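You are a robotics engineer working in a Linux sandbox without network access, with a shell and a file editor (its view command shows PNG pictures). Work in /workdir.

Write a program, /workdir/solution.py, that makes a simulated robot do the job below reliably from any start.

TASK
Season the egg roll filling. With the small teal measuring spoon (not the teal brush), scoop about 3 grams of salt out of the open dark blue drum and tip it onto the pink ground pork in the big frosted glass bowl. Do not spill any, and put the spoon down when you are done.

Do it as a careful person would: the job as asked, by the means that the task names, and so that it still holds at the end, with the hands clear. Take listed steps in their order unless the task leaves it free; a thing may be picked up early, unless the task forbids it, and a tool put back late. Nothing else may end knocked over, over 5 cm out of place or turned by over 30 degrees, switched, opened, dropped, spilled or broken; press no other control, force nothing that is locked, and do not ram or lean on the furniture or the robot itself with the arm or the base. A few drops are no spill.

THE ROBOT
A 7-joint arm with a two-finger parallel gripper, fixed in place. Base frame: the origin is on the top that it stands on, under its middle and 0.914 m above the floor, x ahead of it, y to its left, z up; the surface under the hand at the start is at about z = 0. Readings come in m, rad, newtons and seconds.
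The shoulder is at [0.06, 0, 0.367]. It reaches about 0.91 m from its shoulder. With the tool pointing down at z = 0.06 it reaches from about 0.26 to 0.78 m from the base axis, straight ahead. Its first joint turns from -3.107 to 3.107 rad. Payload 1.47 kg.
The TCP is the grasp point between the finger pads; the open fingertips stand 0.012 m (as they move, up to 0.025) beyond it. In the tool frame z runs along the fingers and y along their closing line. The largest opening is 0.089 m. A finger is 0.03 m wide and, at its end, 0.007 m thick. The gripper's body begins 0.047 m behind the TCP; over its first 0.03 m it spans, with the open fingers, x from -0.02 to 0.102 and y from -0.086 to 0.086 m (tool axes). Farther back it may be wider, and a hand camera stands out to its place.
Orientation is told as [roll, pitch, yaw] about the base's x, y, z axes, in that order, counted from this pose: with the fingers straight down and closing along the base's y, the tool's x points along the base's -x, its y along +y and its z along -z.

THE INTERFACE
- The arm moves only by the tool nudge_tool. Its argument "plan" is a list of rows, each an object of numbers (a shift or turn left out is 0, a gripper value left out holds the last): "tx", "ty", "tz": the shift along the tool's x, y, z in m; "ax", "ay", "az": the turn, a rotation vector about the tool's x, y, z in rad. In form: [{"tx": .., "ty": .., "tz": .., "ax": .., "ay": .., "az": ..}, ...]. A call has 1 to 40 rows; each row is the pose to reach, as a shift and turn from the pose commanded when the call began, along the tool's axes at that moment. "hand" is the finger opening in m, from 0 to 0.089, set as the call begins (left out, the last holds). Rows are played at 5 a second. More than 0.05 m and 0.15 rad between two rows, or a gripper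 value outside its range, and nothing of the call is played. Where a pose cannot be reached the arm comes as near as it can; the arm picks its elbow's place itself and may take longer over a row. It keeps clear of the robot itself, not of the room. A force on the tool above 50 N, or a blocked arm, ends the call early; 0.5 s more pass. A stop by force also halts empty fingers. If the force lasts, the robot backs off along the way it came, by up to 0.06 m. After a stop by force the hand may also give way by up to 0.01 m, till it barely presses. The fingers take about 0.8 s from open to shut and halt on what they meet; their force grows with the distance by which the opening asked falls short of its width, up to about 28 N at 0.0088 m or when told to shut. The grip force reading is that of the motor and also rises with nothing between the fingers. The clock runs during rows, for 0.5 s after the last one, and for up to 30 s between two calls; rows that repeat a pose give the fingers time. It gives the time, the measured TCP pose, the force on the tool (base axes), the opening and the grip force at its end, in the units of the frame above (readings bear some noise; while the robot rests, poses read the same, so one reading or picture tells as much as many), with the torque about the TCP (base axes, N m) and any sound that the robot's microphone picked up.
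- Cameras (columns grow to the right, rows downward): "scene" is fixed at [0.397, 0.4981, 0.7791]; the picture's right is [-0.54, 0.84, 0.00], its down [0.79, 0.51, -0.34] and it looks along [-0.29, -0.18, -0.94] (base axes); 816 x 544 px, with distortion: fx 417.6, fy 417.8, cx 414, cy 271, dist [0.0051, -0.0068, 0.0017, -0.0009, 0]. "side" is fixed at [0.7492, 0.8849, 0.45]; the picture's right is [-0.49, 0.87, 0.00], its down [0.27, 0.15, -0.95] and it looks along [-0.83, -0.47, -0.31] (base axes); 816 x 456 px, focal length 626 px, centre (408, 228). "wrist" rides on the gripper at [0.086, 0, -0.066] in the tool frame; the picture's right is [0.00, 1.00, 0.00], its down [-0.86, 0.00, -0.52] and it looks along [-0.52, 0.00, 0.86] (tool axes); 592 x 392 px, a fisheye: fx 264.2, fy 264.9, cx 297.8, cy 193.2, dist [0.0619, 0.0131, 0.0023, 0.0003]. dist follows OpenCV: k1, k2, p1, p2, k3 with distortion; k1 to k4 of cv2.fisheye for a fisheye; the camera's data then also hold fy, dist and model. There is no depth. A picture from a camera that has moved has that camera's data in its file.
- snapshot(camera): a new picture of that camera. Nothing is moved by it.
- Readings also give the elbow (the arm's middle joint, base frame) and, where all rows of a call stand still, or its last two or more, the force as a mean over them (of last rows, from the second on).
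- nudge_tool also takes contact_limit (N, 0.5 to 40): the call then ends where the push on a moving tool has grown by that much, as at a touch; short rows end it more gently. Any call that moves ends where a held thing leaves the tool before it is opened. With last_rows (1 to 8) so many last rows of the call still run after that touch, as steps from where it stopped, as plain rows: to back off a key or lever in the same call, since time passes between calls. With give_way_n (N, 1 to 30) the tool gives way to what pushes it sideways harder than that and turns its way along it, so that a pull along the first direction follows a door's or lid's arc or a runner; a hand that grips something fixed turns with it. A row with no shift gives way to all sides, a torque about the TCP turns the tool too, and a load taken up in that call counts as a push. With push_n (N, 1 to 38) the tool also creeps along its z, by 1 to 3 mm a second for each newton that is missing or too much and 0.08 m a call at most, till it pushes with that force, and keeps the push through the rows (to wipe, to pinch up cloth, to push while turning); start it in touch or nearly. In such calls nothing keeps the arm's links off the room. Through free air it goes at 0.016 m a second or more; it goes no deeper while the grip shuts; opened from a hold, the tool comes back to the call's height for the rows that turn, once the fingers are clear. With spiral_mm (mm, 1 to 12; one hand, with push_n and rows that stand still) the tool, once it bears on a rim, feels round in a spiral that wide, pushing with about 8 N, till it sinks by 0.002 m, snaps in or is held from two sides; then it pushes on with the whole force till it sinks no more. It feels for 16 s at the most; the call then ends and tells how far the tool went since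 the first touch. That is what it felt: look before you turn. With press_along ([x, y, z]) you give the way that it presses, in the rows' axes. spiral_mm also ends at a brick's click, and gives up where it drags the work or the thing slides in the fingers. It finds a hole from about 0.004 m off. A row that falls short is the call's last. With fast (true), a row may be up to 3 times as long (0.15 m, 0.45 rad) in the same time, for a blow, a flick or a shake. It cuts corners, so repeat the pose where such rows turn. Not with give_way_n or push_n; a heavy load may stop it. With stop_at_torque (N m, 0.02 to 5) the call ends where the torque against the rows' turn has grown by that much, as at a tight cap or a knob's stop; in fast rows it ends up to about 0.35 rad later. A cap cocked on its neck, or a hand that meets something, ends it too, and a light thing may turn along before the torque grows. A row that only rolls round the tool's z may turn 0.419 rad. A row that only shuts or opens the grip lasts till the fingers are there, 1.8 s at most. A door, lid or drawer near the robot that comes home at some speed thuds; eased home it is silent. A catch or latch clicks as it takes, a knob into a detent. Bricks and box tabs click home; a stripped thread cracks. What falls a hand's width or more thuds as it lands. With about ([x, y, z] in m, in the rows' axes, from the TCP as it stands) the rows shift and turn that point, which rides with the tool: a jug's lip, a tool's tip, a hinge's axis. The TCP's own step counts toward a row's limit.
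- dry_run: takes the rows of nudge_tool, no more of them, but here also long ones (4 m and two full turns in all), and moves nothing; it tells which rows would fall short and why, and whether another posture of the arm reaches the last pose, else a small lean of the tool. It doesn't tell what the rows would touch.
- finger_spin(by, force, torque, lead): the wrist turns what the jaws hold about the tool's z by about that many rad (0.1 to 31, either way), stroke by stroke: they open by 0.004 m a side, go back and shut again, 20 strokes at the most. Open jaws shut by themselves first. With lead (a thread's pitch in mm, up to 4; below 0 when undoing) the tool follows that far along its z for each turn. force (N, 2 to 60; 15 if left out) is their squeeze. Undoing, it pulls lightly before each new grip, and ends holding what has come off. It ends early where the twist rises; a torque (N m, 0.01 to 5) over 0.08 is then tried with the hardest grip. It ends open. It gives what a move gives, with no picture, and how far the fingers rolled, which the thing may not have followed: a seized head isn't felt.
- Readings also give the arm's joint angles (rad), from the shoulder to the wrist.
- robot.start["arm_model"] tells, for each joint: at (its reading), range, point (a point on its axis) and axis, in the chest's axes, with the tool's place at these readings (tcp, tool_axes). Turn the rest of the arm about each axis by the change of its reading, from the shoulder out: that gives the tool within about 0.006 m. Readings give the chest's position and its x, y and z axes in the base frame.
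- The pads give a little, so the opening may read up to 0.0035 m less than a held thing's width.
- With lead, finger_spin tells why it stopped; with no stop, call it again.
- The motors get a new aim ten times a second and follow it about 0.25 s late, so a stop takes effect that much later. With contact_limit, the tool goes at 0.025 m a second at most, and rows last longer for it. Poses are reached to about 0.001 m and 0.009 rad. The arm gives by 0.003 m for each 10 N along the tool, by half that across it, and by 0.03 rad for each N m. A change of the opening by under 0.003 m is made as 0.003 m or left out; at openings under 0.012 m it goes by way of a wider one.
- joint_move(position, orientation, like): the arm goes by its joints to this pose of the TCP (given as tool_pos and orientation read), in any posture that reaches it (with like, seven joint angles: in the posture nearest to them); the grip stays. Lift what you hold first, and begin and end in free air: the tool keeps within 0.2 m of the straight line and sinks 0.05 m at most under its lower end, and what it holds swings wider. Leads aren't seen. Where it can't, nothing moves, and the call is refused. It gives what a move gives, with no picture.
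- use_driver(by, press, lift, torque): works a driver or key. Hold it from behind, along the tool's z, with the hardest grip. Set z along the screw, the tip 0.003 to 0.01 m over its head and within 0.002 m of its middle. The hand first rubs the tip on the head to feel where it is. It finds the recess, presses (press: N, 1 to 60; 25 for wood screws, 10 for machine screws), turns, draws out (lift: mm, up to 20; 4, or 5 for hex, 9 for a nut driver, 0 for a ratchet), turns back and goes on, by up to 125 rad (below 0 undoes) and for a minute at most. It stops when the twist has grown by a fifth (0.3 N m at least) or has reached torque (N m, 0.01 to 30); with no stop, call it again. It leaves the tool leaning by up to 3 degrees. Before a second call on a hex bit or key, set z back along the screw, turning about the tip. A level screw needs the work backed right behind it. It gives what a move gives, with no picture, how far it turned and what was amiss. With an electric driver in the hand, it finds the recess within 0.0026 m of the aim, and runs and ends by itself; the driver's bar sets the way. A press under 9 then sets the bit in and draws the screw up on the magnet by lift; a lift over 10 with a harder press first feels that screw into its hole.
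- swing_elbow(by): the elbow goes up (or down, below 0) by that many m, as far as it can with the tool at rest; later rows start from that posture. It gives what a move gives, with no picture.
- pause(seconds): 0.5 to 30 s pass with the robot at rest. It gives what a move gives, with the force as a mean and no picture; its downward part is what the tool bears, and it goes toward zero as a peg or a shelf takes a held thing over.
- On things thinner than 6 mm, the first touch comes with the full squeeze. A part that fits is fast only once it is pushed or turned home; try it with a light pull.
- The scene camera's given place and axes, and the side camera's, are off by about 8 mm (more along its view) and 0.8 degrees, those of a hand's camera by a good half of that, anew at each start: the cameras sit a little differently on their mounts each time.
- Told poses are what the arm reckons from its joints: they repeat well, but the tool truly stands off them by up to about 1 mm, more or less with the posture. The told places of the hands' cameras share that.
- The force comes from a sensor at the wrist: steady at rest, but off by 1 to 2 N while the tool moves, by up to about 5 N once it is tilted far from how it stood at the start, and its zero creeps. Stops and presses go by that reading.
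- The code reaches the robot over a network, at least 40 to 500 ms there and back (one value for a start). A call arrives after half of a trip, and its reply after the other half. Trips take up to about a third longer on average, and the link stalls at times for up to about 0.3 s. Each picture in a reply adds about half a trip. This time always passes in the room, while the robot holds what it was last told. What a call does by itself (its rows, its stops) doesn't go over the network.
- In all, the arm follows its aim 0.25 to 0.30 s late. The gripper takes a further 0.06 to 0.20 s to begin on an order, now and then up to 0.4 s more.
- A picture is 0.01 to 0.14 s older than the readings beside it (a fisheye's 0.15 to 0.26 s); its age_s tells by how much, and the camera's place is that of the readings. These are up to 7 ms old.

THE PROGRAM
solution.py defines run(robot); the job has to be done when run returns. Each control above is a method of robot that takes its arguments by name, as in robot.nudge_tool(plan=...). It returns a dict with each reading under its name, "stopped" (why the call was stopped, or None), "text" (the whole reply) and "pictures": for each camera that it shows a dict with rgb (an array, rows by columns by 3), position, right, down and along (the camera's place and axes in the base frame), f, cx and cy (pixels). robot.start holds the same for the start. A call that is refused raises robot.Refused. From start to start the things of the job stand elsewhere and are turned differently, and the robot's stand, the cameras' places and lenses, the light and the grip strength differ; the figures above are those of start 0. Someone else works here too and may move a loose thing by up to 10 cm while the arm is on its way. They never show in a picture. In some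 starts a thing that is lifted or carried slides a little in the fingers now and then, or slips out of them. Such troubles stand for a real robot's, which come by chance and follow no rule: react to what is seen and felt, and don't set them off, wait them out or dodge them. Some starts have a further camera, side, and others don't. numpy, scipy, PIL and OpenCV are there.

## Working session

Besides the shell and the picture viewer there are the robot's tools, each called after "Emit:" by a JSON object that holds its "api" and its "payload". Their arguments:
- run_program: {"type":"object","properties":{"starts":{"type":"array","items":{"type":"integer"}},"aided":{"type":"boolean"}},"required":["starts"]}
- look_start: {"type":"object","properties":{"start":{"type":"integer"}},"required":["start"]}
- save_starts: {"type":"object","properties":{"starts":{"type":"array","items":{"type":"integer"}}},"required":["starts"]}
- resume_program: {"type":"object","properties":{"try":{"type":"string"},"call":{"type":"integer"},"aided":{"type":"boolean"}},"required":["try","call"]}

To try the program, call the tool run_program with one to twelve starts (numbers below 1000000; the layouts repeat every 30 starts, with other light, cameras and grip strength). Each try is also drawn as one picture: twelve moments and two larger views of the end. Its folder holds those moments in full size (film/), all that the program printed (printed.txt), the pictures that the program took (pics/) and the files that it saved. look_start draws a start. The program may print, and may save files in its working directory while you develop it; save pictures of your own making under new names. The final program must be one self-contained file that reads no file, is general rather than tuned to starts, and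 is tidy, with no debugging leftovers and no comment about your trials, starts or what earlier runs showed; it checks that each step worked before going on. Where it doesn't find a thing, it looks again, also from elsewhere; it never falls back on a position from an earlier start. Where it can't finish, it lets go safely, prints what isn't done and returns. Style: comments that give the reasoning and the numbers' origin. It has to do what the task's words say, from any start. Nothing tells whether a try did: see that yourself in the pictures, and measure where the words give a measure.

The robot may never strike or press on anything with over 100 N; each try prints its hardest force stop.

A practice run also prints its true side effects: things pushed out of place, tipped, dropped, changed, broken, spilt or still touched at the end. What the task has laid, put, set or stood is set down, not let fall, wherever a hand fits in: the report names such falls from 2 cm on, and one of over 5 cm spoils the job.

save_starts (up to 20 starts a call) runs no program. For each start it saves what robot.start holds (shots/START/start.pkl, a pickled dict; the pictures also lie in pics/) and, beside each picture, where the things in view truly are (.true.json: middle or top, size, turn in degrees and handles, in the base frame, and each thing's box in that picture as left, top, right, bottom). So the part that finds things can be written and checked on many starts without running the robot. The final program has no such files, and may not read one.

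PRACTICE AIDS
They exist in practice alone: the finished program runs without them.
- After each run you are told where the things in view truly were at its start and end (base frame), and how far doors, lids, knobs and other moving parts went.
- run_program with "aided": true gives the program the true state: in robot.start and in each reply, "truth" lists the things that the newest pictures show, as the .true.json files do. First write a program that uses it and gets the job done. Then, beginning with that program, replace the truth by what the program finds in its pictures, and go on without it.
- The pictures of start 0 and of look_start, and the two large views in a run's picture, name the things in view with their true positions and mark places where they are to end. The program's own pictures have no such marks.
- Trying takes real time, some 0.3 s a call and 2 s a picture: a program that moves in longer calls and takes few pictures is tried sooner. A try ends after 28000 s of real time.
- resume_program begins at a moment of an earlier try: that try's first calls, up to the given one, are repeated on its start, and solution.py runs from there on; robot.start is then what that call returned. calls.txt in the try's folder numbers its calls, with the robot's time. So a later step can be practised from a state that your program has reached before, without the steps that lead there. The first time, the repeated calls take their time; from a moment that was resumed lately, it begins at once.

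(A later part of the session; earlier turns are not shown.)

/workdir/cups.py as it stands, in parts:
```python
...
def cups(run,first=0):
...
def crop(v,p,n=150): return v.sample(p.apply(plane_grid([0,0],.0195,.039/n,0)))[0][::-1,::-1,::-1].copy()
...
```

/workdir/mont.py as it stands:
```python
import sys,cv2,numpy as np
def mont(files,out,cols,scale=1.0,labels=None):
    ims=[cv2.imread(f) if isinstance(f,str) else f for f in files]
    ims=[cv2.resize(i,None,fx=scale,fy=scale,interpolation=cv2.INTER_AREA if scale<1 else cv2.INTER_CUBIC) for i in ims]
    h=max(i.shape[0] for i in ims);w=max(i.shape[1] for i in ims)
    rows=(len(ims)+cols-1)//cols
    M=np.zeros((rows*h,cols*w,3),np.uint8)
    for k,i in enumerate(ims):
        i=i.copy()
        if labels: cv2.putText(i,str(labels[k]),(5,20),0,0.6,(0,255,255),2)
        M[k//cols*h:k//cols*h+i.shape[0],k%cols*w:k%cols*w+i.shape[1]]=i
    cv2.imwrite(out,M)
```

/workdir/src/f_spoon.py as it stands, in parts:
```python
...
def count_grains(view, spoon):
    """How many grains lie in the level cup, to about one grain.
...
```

Emit:
{"api": "run_program", "payload": {"starts": [136,137,138,139,140,141,142,143,144,145,146,147]}}

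```text
start 136: the program ran to its end; ended at 286 s after 140 calls; force stops 0; side effects: none; picture: runs/047_start136/film.png
truly, at the start (base frame, m): teal measuring spoon middle [0.033, 0.457, 0.003], turned 89.0 degrees; salt drum middle [0.26, 0.46, 0.064], turned 0.0 degrees; frosted glass bowl middle [0.02, 0.676, 0.078], turned 0.0 degrees; egg roll middle [0.327, 0.27, 0.018], turned 93.0 degrees; egg roll middle [0.372, 0.27, 0.018], turned 96.0 degrees; egg roll middle [0.282, 0.27, 0.018], turned 90.0 degrees; steel tray middle [0.33, 0.27, 0.009], turned 0.0 degrees; egg roll middle [0.237, 0.27, 0.018], turned 87.0 degrees; egg middle [0.502, 0.527, 0.025], turned -11.0 degrees; egg middle [0.561, 0.529, 0.025], turned -43.0 degrees; white plate middle [0.535, 0.568, 0.012], turned 0.0 degrees
truly, at the end (base frame, m): teal measuring spoon middle [0.106, 0.477, 0.003], turned -140.0 degrees; salt drum middle [0.26, 0.46, 0.064], turned 0.0 degrees; frosted glass bowl middle [0.02, 0.676, 0.078], turned 0.0 degrees; teal pastry brush middle [-0.112, 0.391, 0.062], turned 109.0 degrees; brush cup middle [-0.105, 0.375, 0.038], turned 0.0 degrees; egg roll wrapper middle [0.041, 0.26, 0.005], its own corners [[-0.057, 0.177, 0.003], [0.12, 0.161, 0.005], [0.136, 0.339, 0.005], [-0.041, 0.355, 0.004]], 100% lying open; egg roll wrapper middle [0.043, 0.255, 0.004], its own corners [[-0.04, 0.158, 0.004], [0.137, 0.17, 0.004], [0.126, 0.348, 0.004], [-0.052, 0.336, 0.004]], 100% lying open; egg roll wrapper middle [0.038, 0.258, 0.003], its own corners [[-0.056, 0.172, 0.002], [0.121, 0.162, 0.002], [0.132, 0.34, 0.003], [-0.046, 0.35, 0.002]], 100% lying open
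About 3.4 g of salt are on the pork, and the spoon is put down.

start 137: the program ran to its end; ended at 548 s after 225 calls; force stops 0; side effects: none; picture: runs/047_start137/film.png
truly, at the start (base frame, m): teal measuring spoon middle [0.336, 0.306, 0.003], turned 74.0 degrees; salt drum middle [0.474, 0.177, 0.064], turned -45.0 degrees; frosted glass bowl middle [0.457, 0.499, 0.078], turned -45.0 degrees; teal pastry brush middle [0.163, 0.391, 0.062], turned 64.0 degrees; egg roll wrapper middle [0.177, 0.19, 0.005], its own corners [[0.049, 0.201, 0.003], [0.163, 0.065, 0.005], [0.301, 0.179, 0.005], [0.186, 0.315, 0.004]], 100% lying open; egg roll wrapper middle [0.179, 0.187, 0.002], its own corners [[0.051, 0.182, 0.002], [0.181, 0.061, 0.001], [0.304, 0.191, 0.002], [0.173, 0.312, 0.002]], 100% lying open; egg roll wrapper middle [0.175, 0.185, 0.004], its own corners [[0.049, 0.176, 0.004], [0.182, 0.059, 0.004], [0.3, 0.193, 0.004], [0.165, 0.31, 0.004]], 100% lying open; egg roll wrapper middle [0.174, 0.19, 0.003], its own corners [[0.046, 0.197, 0.002], [0.165, 0.064, 0.002], [0.298, 0.183, 0.003], [0.179, 0.316, 0.002]], 100% lying open; egg roll middle [0.323, 0.059, 0.018], turned 42.0 degrees; brush cup middle [0.156, 0.375, 0.038], turned -45.0 degrees; egg roll middle [0.355, 0.027, 0.018], turned 45.0 degrees; egg roll middle [0.387, -0.005, 0.018], turned 48.0 degrees; steel tray middle [0.389, -0.007, 0.009], turned -45.0 degrees; egg roll middle [0.418, -0.037, 0.018], turned 51.0 degrees; cornstarch lid middle [-0.034, 0.383, 0.148], turned -45.0 degrees; onion piece middle [0.386, 0.559, 0.022], turned -15.0 degrees
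truly, at the end (base frame, m): teal measuring spoon middle [0.342, 0.323, 0.003], turned -100.0 degrees; salt drum middle [0.474, 0.177, 0.064], turned -45.0 degrees; frosted glass bowl middle [0.457, 0.499, 0.078], turned -45.0 degrees; teal pastry brush middle [0.163, 0.391, 0.062], turned 64.0 degrees; brush cup middle [0.156, 0.375, 0.038], turned -45.0 degrees; egg roll wrapper middle [0.177, 0.19, 0.005], its own corners [[0.049, 0.201, 0.003], [0.163, 0.065, 0.005], [0.301, 0.179, 0.005], [0.186, 0.315, 0.004]], 100% lying open; egg roll wrapper middle [0.175, 0.185, 0.004], its own corners [[0.049, 0.176, 0.004], [0.182, 0.059, 0.004], [0.3, 0.193, 0.004], [0.165, 0.31, 0.004]], 100% lying open; egg roll wrapper middle [0.179, 0.187, 0.002], its own corners [[0.051, 0.182, 0.002], [0.181, 0.061, 0.001], [0.304, 0.191, 0.002], [0.173, 0.312, 0.002]], 100% lying open; cornstarch lid middle [-0.034, 0.383, 0.148], turned -45.0 degrees; egg roll middle [0.323, 0.059, 0.018], turned 42.0 degrees
Mishap: the spoon slipped out of the fingers.
Mishap: the spoon slipped out of the fingers.
About 3.0 g of salt are on the pork, and the spoon is put down.

start 138: the program ran to its end; ended at 192 s after 88 calls; force stops 0; side effects: none; picture: runs/047_start138/film.png
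truly, at the start (base frame, m): teal measuring spoon middle [0.298, 0.339, 0.003], turned -62.0 degrees; salt drum middle [0.474, 0.177, 0.064], turned -45.0 degrees; frosted glass bowl middle [0.457, 0.499, 0.078], turned -45.0 degrees; egg roll middle [0.323, 0.059, 0.018], turned 42.0 degrees; egg roll middle [0.355, 0.027, 0.018], turned 45.0 degrees; egg roll middle [0.387, -0.005, 0.018], turned 48.0 degrees; steel tray middle [0.389, -0.007, 0.009], turned -45.0 degrees; egg roll middle [0.419, -0.036, 0.018], turned 51.0 degrees; egg roll wrapper middle [0.177, 0.19, 0.005], its own corners [[0.049, 0.201, 0.003], [0.163, 0.065, 0.005], [0.301, 0.179, 0.005], [0.186, 0.315, 0.004]], 100% lying open; egg roll wrapper middle [0.175, 0.185, 0.004], its own corners [[0.048, 0.176, 0.004], [0.182, 0.059, 0.004], [0.3, 0.193, 0.004], [0.165, 0.31, 0.004]], 100% lying open; egg roll wrapper middle [0.179, 0.187, 0.002], its own corners [[0.051, 0.182, 0.002], [0.181, 0.061, 0.001], [0.303, 0.191, 0.002], [0.173, 0.312, 0.002]], 100% lying open; egg roll wrapper middle [0.174, 0.19, 0.003], its own corners [[0.046, 0.197, 0.002], [0.165, 0.064, 0.002], [0.298, 0.183, 0.003], [0.179, 0.316, 0.002]], 100% lying open; teal pastry brush middle [0.162, 0.391, 0.062], turned 64.0 degrees; brush cup middle [0.155, 0.375, 0.038], turned -45.0 degrees
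truly, at the end (base frame, m): teal measuring spoon middle [0.373, 0.295, 0.003], turned -101.0 degrees; salt drum middle [0.474, 0.177, 0.064], turned -45.0 degrees; frosted glass bowl middle [0.457, 0.499, 0.078], turned -45.0 degrees; teal pastry brush middle [0.162, 0.391, 0.062], turned 64.0 degrees; brush cup middle [0.155, 0.375, 0.038], turned -45.0 degrees; egg roll wrapper middle [0.177, 0.19, 0.005], its own corners [[0.049, 0.201, 0.003], [0.163, 0.065, 0.005], [0.301, 0.179, 0.005], [0.186, 0.315, 0.004]], 100% lying open; egg roll wrapper middle [0.175, 0.185, 0.004], its own corners [[0.048, 0.176, 0.004], [0.182, 0.059, 0.004], [0.3, 0.193, 0.004], [0.165, 0.31, 0.004]], 100% lying open; egg roll wrapper middle [0.174, 0.19, 0.003], its own corners [[0.046, 0.197, 0.002], [0.165, 0.064, 0.002], [0.298, 0.183, 0.003], [0.179, 0.316, 0.002]], 100% lying open; egg roll wrapper middle [0.179, 0.187, 0.002], its own corners [[0.051, 0.182, 0.002], [0.181, 0.061, 0.001], [0.303, 0.191, 0.002], [0.173, 0.312, 0.002]], 100% lying open; cornstarch lid middle [-0.034, 0.383, 0.148], turned -45.0 degrees; egg roll middle [0.323, 0.059, 0.018], turned 42.0 degrees
About 2.9 g of salt are on the pork, and the spoon is put down.

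start 139: the program ran to its end; ended at 703 s after 335 calls; force stops 0; side effects: none; picture: runs/047_start139/film.png
truly, at the start (base frame, m): teal measuring spoon middle [0.056, 0.424, 0.003], turned 88.0 degrees; salt drum middle [0.26, 0.46, 0.064], turned 0.0 degrees; frosted glass bowl middle [0.02, 0.676, 0.078], turned 0.0 degrees; teal pastry brush middle [-0.112, 0.391, 0.062], turned 109.0 degrees; cornstarch lid middle [-0.245, 0.247, 0.148], turned 0.0 degrees; brush cup middle [-0.105, 0.375, 0.038], turned 0.0 degrees; carrot piece middle [-0.149, 0.597, 0.02], turned 100.0 degrees; carrot piece middle [-0.136, 0.624, 0.023], turned 20.0 degrees; big fluted bowl middle [-0.297, 0.511, 0.054], turned 0.0 degrees; cornstarch canister middle [-0.245, 0.247, 0.076], turned 0.0 degrees; egg roll wrapper middle [0.041, 0.26, 0.005], its own corners [[-0.057, 0.177, 0.003], [0.12, 0.161, 0.005], [0.136, 0.339, 0.005], [-0.041, 0.355, 0.004]], 100% lying open; egg roll wrapper middle [0.038, 0.258, 0.003], its own corners [[-0.056, 0.172, 0.002], [0.121, 0.162, 0.002], [0.132, 0.34, 0.003], [-0.046, 0.35, 0.002]], 100% lying open; egg roll wrapper middle [0.043, 0.255, 0.004], its own corners [[-0.04, 0.158, 0.004], [0.137, 0.17, 0.004], [0.126, 0.348, 0.004], [-0.052, 0.336, 0.004]], 100% lying open; egg roll wrapper middle [0.044, 0.259, 0.002], its own corners [[-0.043, 0.165, 0.002], [0.135, 0.171, 0.001], [0.13, 0.349, 0.002], [-0.048, 0.343, 0.002]], 100% lying open; garlic powder lid middle [-0.24, 0.665, 0.008], turned 0.0 degrees
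truly, at the end (base frame, m): teal measuring spoon middle [0.134, 0.502, 0.003], turned -140.0 degrees; salt drum middle [0.26, 0.46, 0.064], turned 0.0 degrees; frosted glass bowl middle [0.02, 0.676, 0.078], turned 0.0 degrees; teal pastry brush middle [-0.112, 0.391, 0.062], turned 109.0 degrees; egg roll middle [0.237, 0.27, 0.018], turned 87.0 degrees; brush cup middle [-0.105, 0.375, 0.038], turned 0.0 degrees; egg roll wrapper middle [0.041, 0.26, 0.005], its own corners [[-0.057, 0.177, 0.003], [0.12, 0.161, 0.005], [0.136, 0.339, 0.005], [-0.041, 0.355, 0.004]], 100% lying open; egg roll wrapper middle [0.043, 0.255, 0.004], its own corners [[-0.04, 0.158, 0.004], [0.137, 0.17, 0.004], [0.126, 0.348, 0.004], [-0.052, 0.336, 0.004]], 100% lying open; egg roll wrapper middle [0.044, 0.259, 0.002], its own corners [[-0.043, 0.165, 0.002], [0.135, 0.171, 0.001], [0.13, 0.349, 0.002], [-0.048, 0.343, 0.002]], 100% lying open
truly, parts that move: kitchen scale tare button slides from 0 (shut) to 2 (open) mm: -0 at the start, -0 to -0 on the way, -0 at the end
Mishap: the arm was stopped: row 1 steps farther than a row can; nothing moved.
About 3.4 g of salt are on the pork, and the spoon is put down.

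start 140: the program ran to its end; ended at 284 s after 121 calls; force stops 0; side effects: none; picture: runs/047_start140/film.png
truly, at the start (base frame, m): teal measuring spoon middle [0.35, 0.352, 0.003], turned 160.0 degrees; salt drum middle [0.474, 0.177, 0.064], turned -45.0 degrees; frosted glass bowl middle [0.457, 0.499, 0.078], turned -45.0 degrees; egg roll middle [0.387, -0.005, 0.018], turned 48.0 degrees; egg roll middle [0.419, -0.036, 0.018], turned 51.0 degrees; egg roll middle [0.355, 0.027, 0.018], turned 45.0 degrees; steel tray middle [0.389, -0.007, 0.009], turned -45.0 degrees; egg roll middle [0.323, 0.059, 0.018], turned 42.0 degrees; egg middle [0.692, 0.054, 0.025], turned -56.0 degrees; egg middle [0.735, 0.013, 0.025], turned -88.0 degrees
truly, at the end (base frame, m): teal measuring spoon middle [0.372, 0.28, 0.003], turned 149.0 degrees; salt drum middle [0.474, 0.177, 0.064], turned -45.0 degrees; frosted glass bowl middle [0.457, 0.499, 0.078], turned -45.0 degrees; teal pastry brush middle [0.162, 0.391, 0.062], turned 64.0 degrees; brush cup middle [0.155, 0.375, 0.038], turned -45.0 degrees; cornstarch lid middle [-0.034, 0.383, 0.148], turned -45.0 degrees; egg roll wrapper middle [0.177, 0.19, 0.005], its own corners [[0.049, 0.201, 0.003], [0.163, 0.065, 0.005], [0.301, 0.179, 0.005], [0.186, 0.315, 0.004]], 100% lying open; egg roll wrapper middle [0.175, 0.185, 0.004], its own corners [[0.048, 0.176, 0.004], [0.182, 0.059, 0.004], [0.3, 0.193, 0.004], [0.165, 0.31, 0.004]], 100% lying open; egg roll wrapper middle [0.179, 0.187, 0.002], its own corners [[0.051, 0.182, 0.002], [0.181, 0.061, 0.001], [0.303, 0.191, 0.002], [0.173, 0.312, 0.002]], 100% lying open
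About 3.3 g of salt are on the pork, and the spoon is put down.

start 141: the program ran to its end; ended at 294 s after 127 calls; force stops 0; side effects: none; picture: runs/047_start141/film.png
truly, at the start (base frame, m): teal measuring spoon middle [0.306, 0.333, 0.003], turned -130.0 degrees; salt drum middle [0.509, 0.142, 0.064], turned -45.0 degrees; frosted glass bowl middle [0.492, 0.464, 0.078], turned -45.0 degrees; egg roll middle [0.358, 0.024, 0.018], turned 42.0 degrees; egg roll middle [0.39, -0.008, 0.018], turned 45.0 degrees; egg roll middle [0.422, -0.04, 0.018], turned 48.0 degrees; steel tray middle [0.424, -0.042, 0.009], turned -45.0 degrees; egg roll middle [0.454, -0.072, 0.018], turned 51.0 degrees; egg roll wrapper middle [0.212, 0.155, 0.005], its own corners [[0.085, 0.166, 0.003], [0.199, 0.029, 0.005], [0.336, 0.143, 0.005], [0.222, 0.28, 0.004]], 100% lying open; egg roll wrapper middle [0.211, 0.15, 0.004], its own corners [[0.084, 0.14, 0.004], [0.217, 0.024, 0.004], [0.335, 0.158, 0.004], [0.201, 0.275, 0.004]], 100% lying open; egg roll wrapper middle [0.214, 0.152, 0.002], its own corners [[0.086, 0.147, 0.002], [0.216, 0.025, 0.001], [0.339, 0.155, 0.002], [0.209, 0.277, 0.002]], 100% lying open; egg roll wrapper middle [0.209, 0.155, 0.003], its own corners [[0.081, 0.161, 0.002], [0.2, 0.029, 0.002], [0.334, 0.148, 0.003], [0.214, 0.28, 0.002]], 100% lying open; egg roll wrapper middle [0.211, 0.152, 0.001], its own corners [[0.083, 0.154, 0.001], [0.206, 0.026, 0.001], [0.335, 0.149, 0.001], [0.212, 0.278, 0.001]], 100% lying open; teal pastry brush middle [0.198, 0.356, 0.062], turned 64.0 degrees
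truly, at the end (base frame, m): teal measuring spoon middle [0.494, 0.245, 0.003], turned -160.0 degrees; salt drum middle [0.509, 0.142, 0.064], turned -45.0 degrees; frosted glass bowl middle [0.492, 0.464, 0.078], turned -45.0 degrees; teal pastry brush middle [0.198, 0.356, 0.062], turned 64.0 degrees; egg roll middle [0.358, 0.024, 0.018], turned 42.0 degrees
truly, parts that move: kitchen scale tare button slides from 0 (shut) to 2 (open) mm: -0 at the start, -0 to -0 on the way, -0 at the end
About 3.0 g of salt are on the pork, and the spoon is put down.

start 142: the program ran to its end; ended at 394 s after 179 calls; force stops 0; side effects: none; picture: runs/047_start142/film.png
truly, at the start (base frame, m): teal measuring spoon middle [0.027, 0.447, 0.003], turned -1.0 degrees; salt drum middle [0.26, 0.46, 0.064], turned 0.0 degrees; frosted glass bowl middle [0.02, 0.676, 0.078], turned 0.0 degrees; cornstarch lid middle [-0.245, 0.247, 0.148], turned 0.0 degrees; oyster sauce cap middle [-0.426, 0.25, 0.29], turned 112.0 degrees; teal pastry brush middle [-0.112, 0.391, 0.062], turned 109.0 degrees; big fluted bowl middle [-0.297, 0.511, 0.054], turned 0.0 degrees; brush cup middle [-0.105, 0.375, 0.038], turned 0.0 degrees; cornstarch canister middle [-0.245, 0.247, 0.076], turned 0.0 degrees; oyster sauce bottle middle [-0.426, 0.25, 0.147], turned 112.0 degrees; carrot piece middle [-0.136, 0.624, 0.023], turned 20.0 degrees; garlic powder lid middle [-0.24, 0.665, 0.008], turned 0.0 degrees; onion piece middle [-0.072, 0.668, 0.022], turned 30.0 degrees
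truly, at the end (base frame, m): teal measuring spoon middle [0.147, 0.499, 0.006], turned -124.0 degrees; salt drum middle [0.26, 0.46, 0.064], turned 0.0 degrees; frosted glass bowl middle [0.02, 0.676, 0.078], turned 0.0 degrees; teal pastry brush middle [-0.112, 0.391, 0.062], turned 109.0 degrees
Mishap: the spoon slipped out of the fingers.
Mishap: the spoon slipped out of the fingers.
About 3.3 g of salt are on the pork, and the spoon is put down.

start 143: the program ran to its end; ended at 383 s after 166 calls; force stops 0; side effects: none; picture: runs/047_start143/film.png
truly, at the start (base frame, m): teal measuring spoon middle [0.226, 0.071, 0.003], turned 160.0 degrees; salt drum middle [0.46, -0.31, 0.064], turned -90.0 degrees; frosted glass bowl middle [0.676, -0.07, 0.078], turned -90.0 degrees; teal pastry brush middle [0.391, 0.062, 0.062], turned 19.0 degrees; brush cup middle [0.375, 0.055, 0.038], turned -90.0 degrees; egg roll wrapper middle [0.26, -0.091, 0.005], its own corners [[0.177, 0.007, 0.003], [0.161, -0.17, 0.005], [0.339, -0.187, 0.005], [0.355, -0.009, 0.004]], 100% lying open; egg roll wrapper middle [0.259, -0.094, 0.002], its own corners [[0.165, -0.007, 0.002], [0.171, -0.185, 0.001], [0.349, -0.18, 0.002], [0.343, -0.002, 0.002]], 100% lying open; egg roll wrapper middle [0.255, -0.093, 0.004], its own corners [[0.158, -0.01, 0.004], [0.17, -0.187, 0.004], [0.348, -0.176, 0.004], [0.336, 0.002, 0.004]], 100% lying open; egg roll wrapper middle [0.258, -0.089, 0.003], its own corners [[0.172, 0.006, 0.002], [0.162, -0.171, 0.002], [0.34, -0.182, 0.003], [0.35, -0.004, 0.002]], 100% lying open; egg roll wrapper middle [0.257, -0.091, 0.001], its own corners [[0.168, 0.001, 0.001], [0.164, -0.178, 0.001], [0.343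, -0.182, 0.001], [0.346, -0.003, 0.001]], 100% lying open; egg roll middle [0.27, -0.287, 0.018], turned -3.0 degrees; egg roll middle [0.27, -0.332, 0.018], turned 0.0 degrees; carrot piece middle [0.624, 0.086, 0.023], turned -70.0 degrees; carrot piece middle [0.597, 0.099, 0.02], turned 10.0 degrees; egg roll middle [0.27, -0.377, 0.018], turned 3.0 degrees; steel tray middle [0.27, -0.38, 0.009], turned -90.0 degrees
truly, at the end (base frame, m): teal measuring spoon middle [0.444, -0.153, 0.003], turned -140.0 degrees; salt drum middle [0.46, -0.31, 0.064], turned -90.0 degrees; frosted glass bowl middle [0.676, -0.07, 0.078], turned -90.0 degrees; egg roll middle [0.27, -0.287, 0.018], turned -3.0 degrees; teal pastry brush middle [0.391, 0.062, 0.062], turned 19.0 degrees; egg roll middle [0.27, -0.332, 0.018], turned 0.0 degrees; egg roll wrapper middle [0.26, -0.091, 0.005], its own corners [[0.177, 0.007, 0.003], [0.161, -0.17, 0.005], [0.339, -0.187, 0.005], [0.355, -0.009, 0.004]], 100% lying open; egg roll wrapper middle [0.255, -0.093, 0.004], its own corners [[0.158, -0.01, 0.004], [0.17, -0.187, 0.004], [0.348, -0.176, 0.004], [0.336, 0.002, 0.004]], 100% lying open; egg roll wrapper middle [0.259, -0.094, 0.002], its own corners [[0.165, -0.007, 0.002], [0.171, -0.185, 0.001], [0.349, -0.18, 0.002], [0.343, -0.002, 0.002]], 100% lying open; egg roll wrapper middle [0.258, -0.089, 0.003], its own corners [[0.172, 0.006, 0.002], [0.162, -0.171, 0.002], [0.34, -0.182, 0.003], [0.35, -0.004, 0.002]], 100% lying open
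About 3.2 g of salt are on the pork, and the spoon is put down.

start 144: the program ran to its end; ended at 196 s after 88 calls; force stops 0; side effects: none; picture: runs/047_start144/film.png
truly, at the start (base frame, m): teal measuring spoon middle [0.263, 0.307, 0.003], turned -51.0 degrees; salt drum middle [0.474, 0.177, 0.064], turned -45.0 degrees; frosted glass bowl middle [0.457, 0.499, 0.078], turned -45.0 degrees; teal pastry brush middle [0.162, 0.391, 0.062], turned 64.0 degrees; brush cup middle [0.155, 0.375, 0.038], turned -45.0 degrees; cornstarch lid middle [-0.034, 0.383, 0.148], turned -45.0 degrees; carrot piece middle [0.281, 0.563, 0.02], turned 55.0 degrees; carrot piece middle [0.31, 0.573, 0.023], turned -25.0 degrees; big fluted bowl middle [0.116, 0.607, 0.054], turned -45.0 degrees; cornstarch canister middle [-0.034, 0.383, 0.076], turned -45.0 degrees; egg roll wrapper middle [0.177, 0.19, 0.005], its own corners [[0.049, 0.201, 0.003], [0.163, 0.065, 0.005], [0.301, 0.179, 0.005], [0.186, 0.315, 0.004]], 100% lying open; egg roll wrapper middle [0.174, 0.19, 0.003], its own corners [[0.046, 0.197, 0.002], [0.165, 0.064, 0.002], [0.298, 0.183, 0.003], [0.179, 0.316, 0.002]], 100% lying open; egg roll wrapper middle [0.175, 0.185, 0.004], its own corners [[0.048, 0.176, 0.004], [0.182, 0.059, 0.004], [0.3, 0.193, 0.004], [0.165, 0.31, 0.004]], 100% lying open; egg roll wrapper middle [0.179, 0.187, 0.002], its own corners [[0.051, 0.182, 0.002], [0.181, 0.061, 0.001], [0.303, 0.191, 0.002], [0.173, 0.312, 0.002]], 100% lying open; egg roll wrapper middle [0.175, 0.188, 0.001], its own corners [[0.047, 0.19, 0.001], [0.171, 0.061, 0.001], [0.3, 0.185, 0.001], [0.176, 0.313, 0.001]], 100% lying open; garlic powder lid middle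 [0.265, 0.675, 0.008], turned -45.0 degrees
truly, at the end (base frame, m): teal measuring spoon middle [0.345, 0.272, 0.003], turned -101.0 degrees; salt drum middle [0.474, 0.177, 0.064], turned -45.0 degrees; frosted glass bowl middle [0.457, 0.499, 0.078], turned -45.0 degrees; teal pastry brush middle [0.162, 0.391, 0.062], turned 64.0 degrees; egg roll middle [0.323, 0.059, 0.018], turned 42.0 degrees; egg roll wrapper middle [0.177, 0.19, 0.005], its own corners [[0.049, 0.201, 0.003], [0.163, 0.065, 0.005], [0.301, 0.179, 0.005], [0.186, 0.315, 0.004]], 100% lying open; egg roll wrapper middle [0.175, 0.185, 0.004], its own corners [[0.048, 0.176, 0.004], [0.182, 0.059, 0.004], [0.3, 0.193, 0.004], [0.165, 0.31, 0.004]], 100% lying open; egg roll wrapper middle [0.179, 0.187, 0.002], its own corners [[0.051, 0.182, 0.002], [0.181, 0.061, 0.001], [0.303, 0.191, 0.002], [0.173, 0.312, 0.002]], 100% lying open; egg roll wrapper middle [0.174, 0.19, 0.003], its own corners [[0.046, 0.197, 0.002], [0.165, 0.064, 0.002], [0.298, 0.183, 0.003], [0.179, 0.316, 0.002]], 100% lying open; egg roll wrapper middle [0.175, 0.188, 0.001], its own corners [[0.047, 0.19, 0.001], [0.171, 0.061, 0.001], [0.3, 0.185, 0.001], [0.176, 0.313, 0.001]], 100% lying open; brush cup middle [0.155, 0.375, 0.038], turned -45.0 degrees; egg roll middle [0.355, 0.027, 0.018], turned 45.0 degrees
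About 2.9 g of salt are on the pork, and the spoon is put down.

start 145: the program ran to its end; ended at 448 s after 173 calls; force stops 0; side effects: none; picture: runs/047_start145/film.png
truly, at the start (base frame, m): teal measuring spoon middle [0.394, 0.254, 0.003], turned 42.0 degrees; salt drum middle [0.474, 0.177, 0.064], turned -45.0 degrees; frosted glass bowl middle [0.457, 0.499, 0.078], turned -45.0 degrees; teal pastry brush middle [0.162, 0.391, 0.062], turned 64.0 degrees; brush cup middle [0.155, 0.375, 0.038], turned -45.0 degrees; onion piece middle [0.386, 0.559, 0.022], turned -15.0 degrees; carrot piece middle [0.31, 0.573, 0.023], turned -25.0 degrees; carrot piece middle [0.281, 0.563, 0.02], turned 55.0 degrees; cutting board middle [0.503, 0.535, 0.008], turned -36.0 degrees; egg roll wrapper middle [0.177, 0.19, 0.005], its own corners [[0.049, 0.201, 0.003], [0.163, 0.065, 0.005], [0.301, 0.179, 0.005], [0.186, 0.315, 0.004]], 100% lying open; egg roll wrapper middle [0.179, 0.187, 0.002], its own corners [[0.051, 0.182, 0.002], [0.181, 0.061, 0.001], [0.303, 0.191, 0.002], [0.173, 0.312, 0.002]], 100% lying open; egg roll wrapper middle [0.174, 0.19, 0.003], its own corners [[0.046, 0.197, 0.002], [0.165, 0.064, 0.002], [0.298, 0.183, 0.003], [0.179, 0.316, 0.002]], 100% lying open; egg roll wrapper middle [0.175, 0.185, 0.004], its own corners [[0.048, 0.176, 0.004], [0.182, 0.059, 0.004], [0.3, 0.193, 0.004], [0.165, 0.31, 0.004]], 100% lying open; egg roll middle [0.323, 0.059, 0.018], turned 42.0 degrees; egg roll middle [0.355, 0.027, 0.018], turned 45.0 degrees; cornstarch lid middle [-0.034, 0.383, 0.148], turned -45.0 degrees
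truly, at the end (base frame, m): teal measuring spoon middle [0.371, 0.308, 0.003], turned -100.0 degrees; salt drum middle [0.474, 0.177, 0.064], turned -45.0 degrees; frosted glass bowl middle [0.457, 0.499, 0.078], turned -45.0 degrees; teal pastry brush middle [0.162, 0.391, 0.062], turned 64.0 degrees; egg roll middle [0.323, 0.059, 0.018], turned 42.0 degrees; egg roll wrapper middle [0.177, 0.19, 0.005], its own corners [[0.049, 0.201, 0.003], [0.163, 0.065, 0.005], [0.301, 0.179, 0.005], [0.186, 0.315, 0.004]], 100% lying open; egg roll wrapper middle [0.175, 0.185, 0.004], its own corners [[0.048, 0.176, 0.004], [0.182, 0.059, 0.004], [0.3, 0.193, 0.004], [0.165, 0.31, 0.004]], 100% lying open; egg roll wrapper middle [0.179, 0.187, 0.002], its own corners [[0.051, 0.182, 0.002], [0.181, 0.061, 0.001], [0.303, 0.191, 0.002], [0.173, 0.312, 0.002]], 100% lying open; egg roll wrapper middle [0.174, 0.19, 0.003], its own corners [[0.046, 0.197, 0.002], [0.165, 0.064, 0.002], [0.298, 0.183, 0.003], [0.179, 0.316, 0.002]], 100% lying open; egg roll middle [0.355, 0.027, 0.018], turned 45.0 degrees; brush cup middle [0.155, 0.375, 0.038], turned -45.0 degrees
About 3.1 g of salt are on the pork, and the spoon is put down.

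start 146: the program ran to its end; ended at 348 s after 160 calls; force stops 0; side effects: none; picture: runs/047_start146/film.png
truly, at the start (base frame, m): teal measuring spoon middle [0.317, 0.348, 0.003], turned 55.0 degrees; salt drum middle [0.474, 0.177, 0.064], turned -45.0 degrees; frosted glass bowl middle [0.457, 0.499, 0.078], turned -45.0 degrees; cornstarch lid middle [-0.034, 0.383, 0.148], turned -45.0 degrees; teal pastry brush middle [0.162, 0.391, 0.062], turned 64.0 degrees; oyster sauce cap middle [-0.16, 0.513, 0.29], turned 67.0 degrees; brush cup middle [0.155, 0.375, 0.038], turned -45.0 degrees; cornstarch canister middle [-0.034, 0.383, 0.076], turned -45.0 degrees; big fluted bowl middle [0.116, 0.607, 0.054], turned -45.0 degrees; oyster sauce bottle middle [-0.16, 0.513, 0.147], turned 67.0 degrees; carrot piece middle [0.281, 0.563, 0.02], turned 55.0 degrees; carrot piece middle [0.31, 0.573, 0.023], turned -25.0 degrees; garlic powder lid middle [0.265, 0.675, 0.008], turned -45.0 degrees; egg roll wrapper middle [0.177, 0.19, 0.005], its own corners [[0.049, 0.201, 0.003], [0.163, 0.065, 0.005], [0.301, 0.179, 0.005], [0.186, 0.315, 0.004]], 100% lying open; egg roll wrapper middle [0.174, 0.19, 0.003], its own corners [[0.046, 0.197, 0.002], [0.165, 0.064, 0.002], [0.298, 0.183, 0.003], [0.179, 0.316, 0.002]], 100% lying open; egg roll wrapper middle [0.175, 0.185, 0.004], its own corners [[0.048, 0.176, 0.004], [0.182, 0.059, 0.004], [0.3, 0.193, 0.004], [0.165, 0.31, 0.004]], 100% lying open
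truly, at the end (base frame, m): teal measuring spoon middle [0.349, 0.309, 0.003], turned -100.0 degrees; salt drum middle [0.474, 0.177, 0.064], turned -45.0 degrees; frosted glass bowl middle [0.457, 0.499, 0.078], turned -45.0 degrees; teal pastry brush middle [0.162, 0.391, 0.062], turned 64.0 degrees; brush cup middle [0.155, 0.375, 0.038], turned -45.0 degrees; cornstarch lid middle [-0.034, 0.383, 0.148], turned -45.0 degrees; egg roll wrapper middle [0.177, 0.19, 0.005], its own corners [[0.049, 0.201, 0.003], [0.163, 0.065, 0.005], [0.301, 0.179, 0.005], [0.186, 0.315, 0.004]], 100% lying open; egg roll wrapper middle [0.175, 0.185, 0.004], its own corners [[0.048, 0.176, 0.004], [0.182, 0.059, 0.004], [0.3, 0.193, 0.004], [0.165, 0.31, 0.004]], 100% lying open; egg roll wrapper middle [0.179, 0.187, 0.002], its own corners [[0.051, 0.182, 0.002], [0.181, 0.061, 0.001], [0.303, 0.191, 0.002], [0.173, 0.312, 0.002]], 100% lying open; egg roll middle [0.323, 0.059, 0.018], turned 42.0 degrees
truly, parts that move: gas can cover turns from 0 (shut) to 100 (open) degrees: -0 at the start, -0 to -0 on the way, -0 at the end; kitchen scale tare button slides from 0 (shut) to 2 (open) mm: -0 at the start, -0 to -0 on the way, -0 at the end
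About 3.0 g of salt are on the pork, and the spoon is put down.

start 147: the program ran to its end; ended at 396 s after 177 calls; force stops 0; side effects: none; picture: runs/047_start147/film.png
truly, at the start (base frame, m): teal measuring spoon middle [0.055, 0.495, 0.003], turned -21.0 degrees; salt drum middle [0.26, 0.46, 0.064], turned 0.0 degrees; frosted glass bowl middle [0.02, 0.676, 0.078], turned 0.0 degrees; cornstarch lid middle [-0.245, 0.247, 0.148], turned 0.0 degrees; teal pastry brush middle [-0.112, 0.391, 0.062], turned 109.0 degrees; brush cup middle [-0.105, 0.375, 0.038], turned 0.0 degrees; cornstarch canister middle [-0.245, 0.247, 0.076], turned 0.0 degrees; egg roll wrapper middle [0.041, 0.26, 0.005], its own corners [[-0.057, 0.177, 0.003], [0.12, 0.161, 0.005], [0.136, 0.339, 0.005], [-0.041, 0.355, 0.004]], 100% lying open; egg roll wrapper middle [0.038, 0.258, 0.003], its own corners [[-0.056, 0.172, 0.002], [0.121, 0.162, 0.002], [0.132, 0.34, 0.003], [-0.046, 0.35, 0.002]], 100% lying open; egg roll wrapper middle [0.043, 0.255, 0.004], its own corners [[-0.04, 0.158, 0.004], [0.137, 0.17, 0.004], [0.126, 0.348, 0.004], [-0.052, 0.336, 0.004]], 100% lying open; egg roll wrapper middle [0.044, 0.259, 0.002], its own corners [[-0.043, 0.165, 0.002], [0.135, 0.171, 0.001], [0.13, 0.349, 0.002], [-0.048, 0.343, 0.002]], 100% lying open; big fluted bowl middle [-0.297, 0.511, 0.054], turned 0.0 degrees; carrot piece middle [-0.149, 0.597, 0.02], turned 100.0 degrees; oyster sauce bottle middle [-0.426, 0.25, 0.147], turned 112.0 degrees; carrot piece middle [-0.136, 0.624, 0.023], turned 20.0 degrees; onion piece middle [-0.072, 0.668, 0.022], turned 30.0 degrees
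truly, at the end (base frame, m): teal measuring spoon middle [0.128, 0.497, 0.003], turned -140.0 degrees; salt drum middle [0.26, 0.46, 0.064], turned 0.0 degrees; frosted glass bowl middle [0.02, 0.676, 0.078], turned 0.0 degrees; teal pastry brush middle [-0.112, 0.391, 0.062], turned 109.0 degrees; brush cup middle [-0.105, 0.375, 0.038], turned 0.0 degrees; egg roll wrapper middle [0.041, 0.26, 0.005], its own corners [[-0.057, 0.177, 0.003], [0.12, 0.161, 0.005], [0.136, 0.339, 0.005], [-0.041, 0.355, 0.004]], 100% lying open; egg roll wrapper middle [0.043, 0.255, 0.004], its own corners [[-0.04, 0.158, 0.004], [0.137, 0.17, 0.004], [0.126, 0.348, 0.004], [-0.052, 0.336, 0.004]], 100% lying open; cornstarch lid middle [-0.245, 0.247, 0.148], turned 0.0 degrees; egg roll wrapper middle [0.044, 0.259, 0.002], its own corners [[-0.043, 0.165, 0.002], [0.135, 0.171, 0.001], [0.13, 0.349, 0.002], [-0.048, 0.343, 0.002]], 100% lying open
About 2.9 g of salt are on the pork, and the spoon is put down.
```

View /workdir/runs/047_start142/film.png

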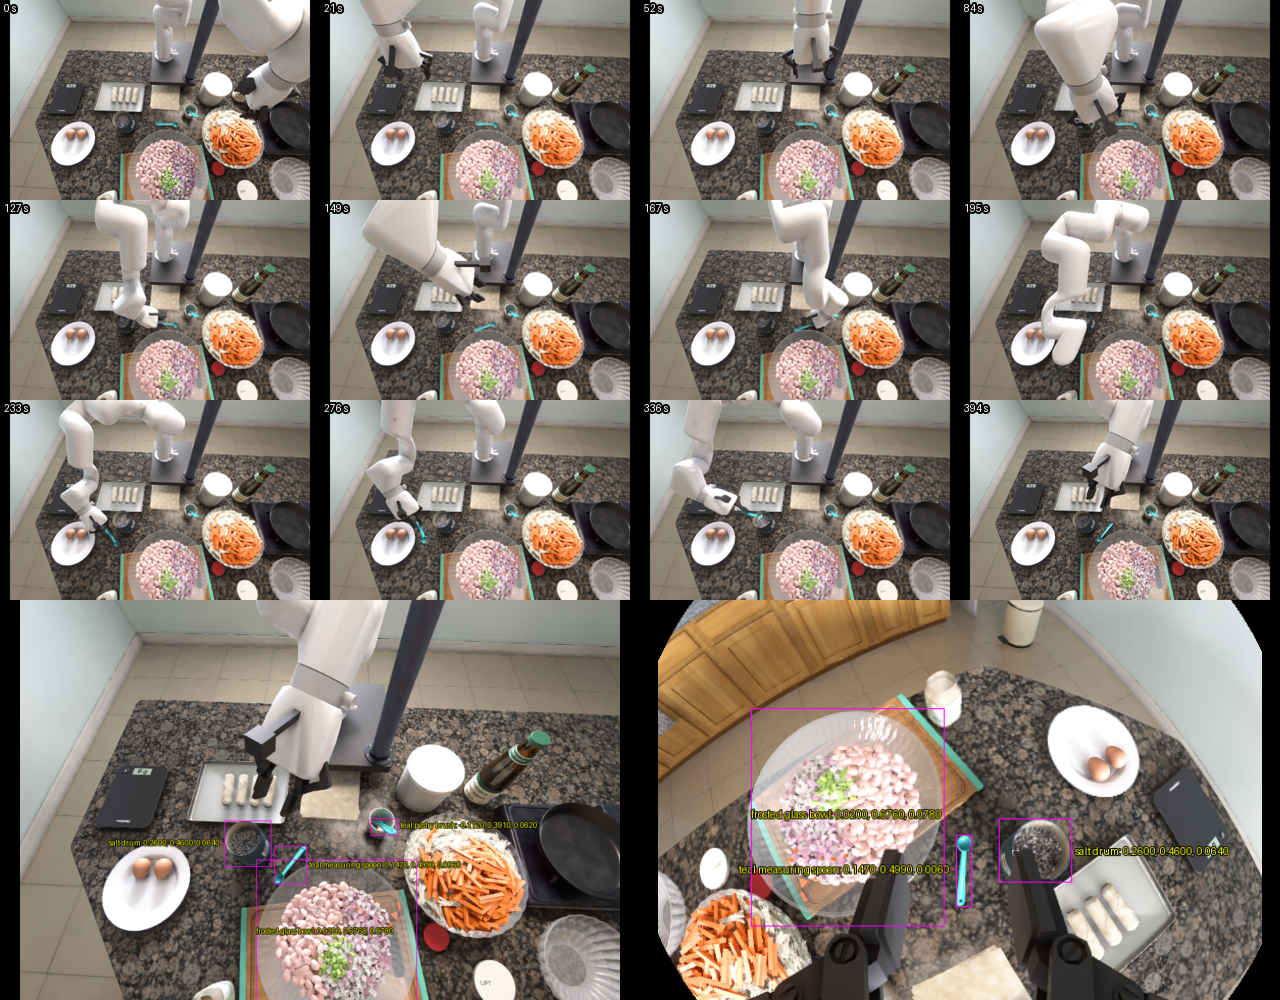

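```bash
cd /workdir; awk '{printf "%s:%s:%s ", $1,int($2),substr($4,1,2)}' runs/047_start139/calls.txt | cut -c1-3000; echo; awk '{printf "%s:%s:%s ", $1,int($2),substr($4,1,2)}' runs/047_start142/calls.txt | cut -c1100-3000; ls runs/047_start142/pics | tail -12
```

```text
1:1:nu 2:4:jo 3:5:pa 4:5:sn 5:6:nu 6:7:pa 7:7:sn 8:8:nu 9:9:pa 10:9:sn 11:13:nu 12:15:jo 13:16:pa 14:17:sn 15:18:nu 16:19:pa 17:19:sn 18:20:nu 19:21:pa 20:22:sn 21:31:nu 22:32:jo 23:33:pa 24:33:sn 25:34:nu 26:35:pa 27:35:sn 28:36:nu 29:37:pa 30:38:sn 31:51:nu 32:52:jo 33:53:pa 34:53:sn 35:55:nu 36:56:pa 37:56:sn 38:57:nu 39:58:pa 40:58:sn 41:77:jo 42:78:pa 43:78:sn 44:79:nu 45:80:pa 46:80:sn 47:81:nu 48:82:pa 49:82:sn 50:106:nu 51:109:jo 52:110:pa 53:110:sn 54:111:nu 55:112:pa 56:112:sn 57:114:nu 58:115:pa 59:115:sn 60:140:jo 61:141:pa 62:141:sn 63:142:nu 64:144:pa 65:144:sn 66:145:nu 67:146:pa 68:146:sn 69:175:nu 70:177:nu 71:179:jo 72:180:jo 73:182:jo 74:185:jo 75:185:dr 76:187:nu 77:188:pa 78:188:sn 79:190:nu 80:195:nu 81:196:pa 82:196:sn 83:197:nu 84:200:nu 85:201:nu 86:203:nu 87:206:nu 88:215:dr 89:221:nu 90:226:nu 91:230:nu 92:231:nu 93:234:nu 94:236:nu 95:237:pa 96:237:sn 97:239:nu 98:242:nu 99:244:jo 100:246:jo 101:247:jo 102:250:jo 103:250:dr 104:252:nu 105:253:pa 106:253:sn 107:255:nu 108:260:nu 109:261:pa 110:261:sn 111:262:nu 112:266:nu 113:267:nu 114:269:nu 115:272:nu 116:273:pa 117:273:sn 118:277:dr 119:284:nu 120:285:pa 121:285:sn 122:295:nu 123:297:nu 124:298:pa 125:298:sn 126:304:nu 127:305:dr 128:309:nu 129:309:dr 130:316:nu 131:322:nu 132:323:pa 133:323:sn 134:324:dr 135:324:dr 136:326:nu 137:328:jo 138:329:jo 139:329:dr 140:334:nu 141:341:nu 142:344:nu 143:346:nu 144:349:nu 145:351:nu 146:354:nu 147:356:jo 148:357:pa 149:357:sn 150:358:nu 151:359:pa 152:359:sn 153:360:nu 154:361:pa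 155:361:sn 156:365:nu 157:367:jo 158:368:pa 159:368:sn 160:369:nu 161:370:pa 162:370:sn 163:371:nu 164:372:pa 165:372:sn 166:380:nu 167:383:jo 168:384:pa 169:384:sn 170:385:nu 171:386:pa 172:387:sn 173:388:nu 174:389:pa 175:389:sn 176:400:nu 177:402:jo 178:403:pa 179:403:sn 180:404:nu 181:405:pa 182:405:sn 183:406:nu 184:407:pa 185:407:sn 186:427:nu 187:428:nu 188:430:jo 189:430:dr 190:432:nu 191:434:pa 192:434:sn 193:436:nu 194:441:nu 195:442:pa 196:442:sn 197:443:nu 198:447:nu 199:448:nu 200:450:nu 201:453:nu 202:454:pa 203:454:sn 204:457:dr 205:460:nu 206:461:pa 207:461:sn 208:470:nu 209:472:nu 210:473:pa 211:473:sn 212:474:dr 213:476:nu 214:476:dr 215:483:nu 216:489:nu 217:490:pa 218:490:sn 219:493:dr 220:495:nu 221:496:pa 222:496:sn 223:504:nu 224:506:nu 225:507:pa 226:507:sn 227:508:dr 228:510:nu 229:510:dr 230:517:nu 231:523:nu 232:524:pa 233:524:sn 234:527:dr 235:529:nu 236:530:pa 237:530:sn 238:538:nu 239:540:nu 240:541:pa 241:541:sn 242:550:nu 243:551:nu 244:552:pa 245:552:sn 246:561:nu 247:562:nu 248:564:pa 249:564:sn 250:565:dr 251:567:nu 252:567:dr 253:573:nu 254:579:nu 255:580:pa 256:580:sn 257:584:dr 258:585:nu 259:586:pa 260:587:sn 261:595:nu 262:597:nu 263:598:pa 264:598:sn 265:606:nu 266:608:nu 267:609:pa 268:609:sn 269:610:dr 270:613:nu 271:613:dr 272:620:nu 273:626:nu 274:627:pa 275:627:sn 276:630:dr 277:633:nu 278:634:pa 279:634:sn 280:643:nu 281:644:nu 282:645:pa 283:646:sn 284:655:nu 285:656:nu 286:657:pa 287:657:sn 288:659:dr

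116:245:nu 117:248:nu 118:249:jo 119:249:dr 120:251:nu 121:253:pa 122:253:sn 123:255:nu 124:260:nu 125:261:pa 126:261:sn 127:262:nu 128:266:nu 129:266:nu 130:269:nu 131:271:nu 132:272:pa 133:272:sn 134:275:dr 135:279:nu 136:280:pa 137:280:sn 138:289:nu 139:291:nu 140:292:pa 141:292:sn 142:301:nu 143:302:nu 144:303:pa 145:303:sn 146:312:nu 147:314:nu 148:315:pa 149:315:sn 150:324:nu 151:326:nu 152:327:pa 153:327:sn 154:336:nu 155:337:nu 156:339:pa 157:339:sn 158:340:dr 159:344:nu 160:345:pa 161:346:sn 162:346:dr 163:354:nu 164:361:nu 165:362:pa 166:362:sn 167:366:nu 168:369:jo 169:369:dr 170:372:nu 171:378:nu 172:381:nu 173:383:nu 174:386:nu 175:388:nu 176:389:pa 177:389:sn 178:391:nu 179:394:nu 
177_wrist.json
177_wrist.png
181_wrist.json
181_wrist.png
186_wrist.json
186_wrist.png
190_wrist.json
190_wrist.png
196_wrist.json
196_wrist.png
208_wrist.json
208_wrist.png
```

```bash
cd /workdir && python cups.py 047_start139 047_start142 047_start136 && cp v/a.png v/b.png && python - <<'E'
from dev import *
fs=sorted(glob.glob('runs/047_start142/pics/*_wrist.png'))[-3:]
print(fs)
mont([cv2.imread(f) for f in fs],'v/a.png',3,1,['a','b','c'])
E
```

```text
['runs/047_start142/pics/190_wrist.png', 'runs/047_start142/pics/196_wrist.png', 'runs/047_start142/pics/208_wrist.png']
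```

View /workdir/v/a.png

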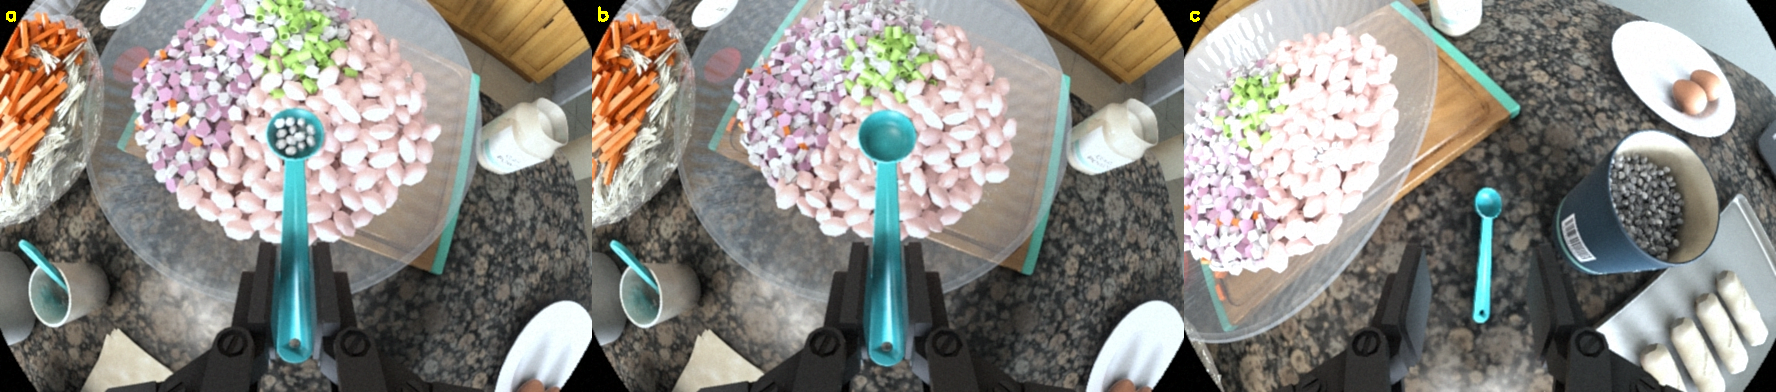

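View /workdir/v/b.png

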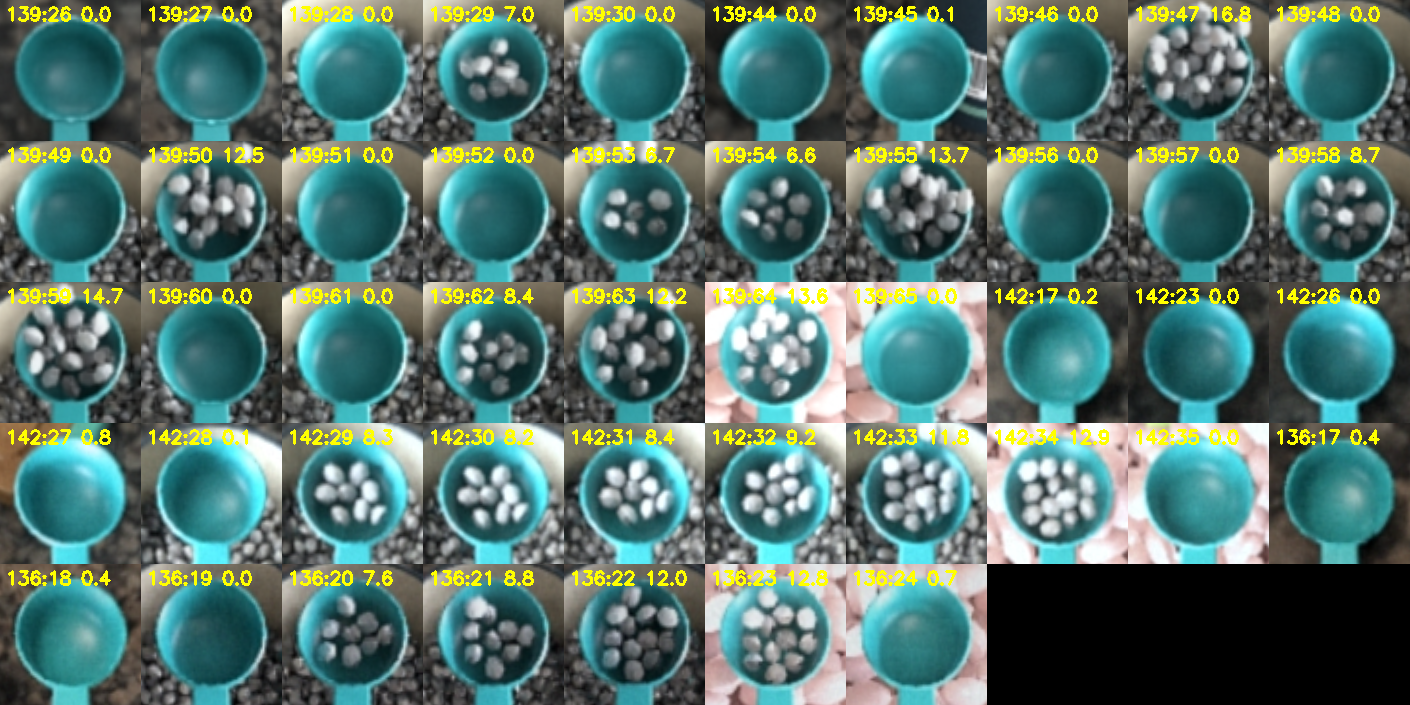

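```bash
cd /workdir && cat > fin.py <<'E'
"""fin.py RUNS: the last load of each run, as weighed over the drum and as seen over the bowl"""
from cups import *
ims=[];L=[]
for r in sys.argv[1:]:
    for run in sorted(glob.glob('runs/'+r+'*')):
        try: C=cups(run)
        except Exception as e: print(run,e);continue
        n=[count_grains(v,p) for k,v,p in C];full=[i for i,x in enumerate(n) if x>3]
        if len(full)<2: print(run,'none');continue
        i=full[-1]
        for j in (i-1,i):
            ims.append(cv2.resize(crop(C[j][1],C[j][2],180),(180,180)));L.append(f"{run.split('start')[1]} {n[j]:.1f}")
        print(run[5:],round(n[i-1],1),round(n[i],1),'after',np.round(n[i+1:],1))
mont(ims,'v/a.png',8,1,L)
E
time python fin.py 047
```

```text
047_start136 12.0 12.8 after [0.7]
047_start137 10.7 11.1 after [0.8]
047_start138 10.1 10.7 after [0.1]
047_start139 12.2 13.6 after [0.]
047_start140 11.9 12.1 after [0.]
047_start141 10.3 10.5 after [0.2]
047_start142 11.8 12.9 after [0.]
047_start143 11.3 11.6 after [0.2]
047_start144 10.3 10.7 after [0.2]
047_start145 10.8 10.8 after [0.1]
047_start146 10.7 11.4 after [0.1]
047_start147 10.2 11.5 after [0.7]
real	3m2.976s
user	2m56.744s
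sys	0m7.290s
```

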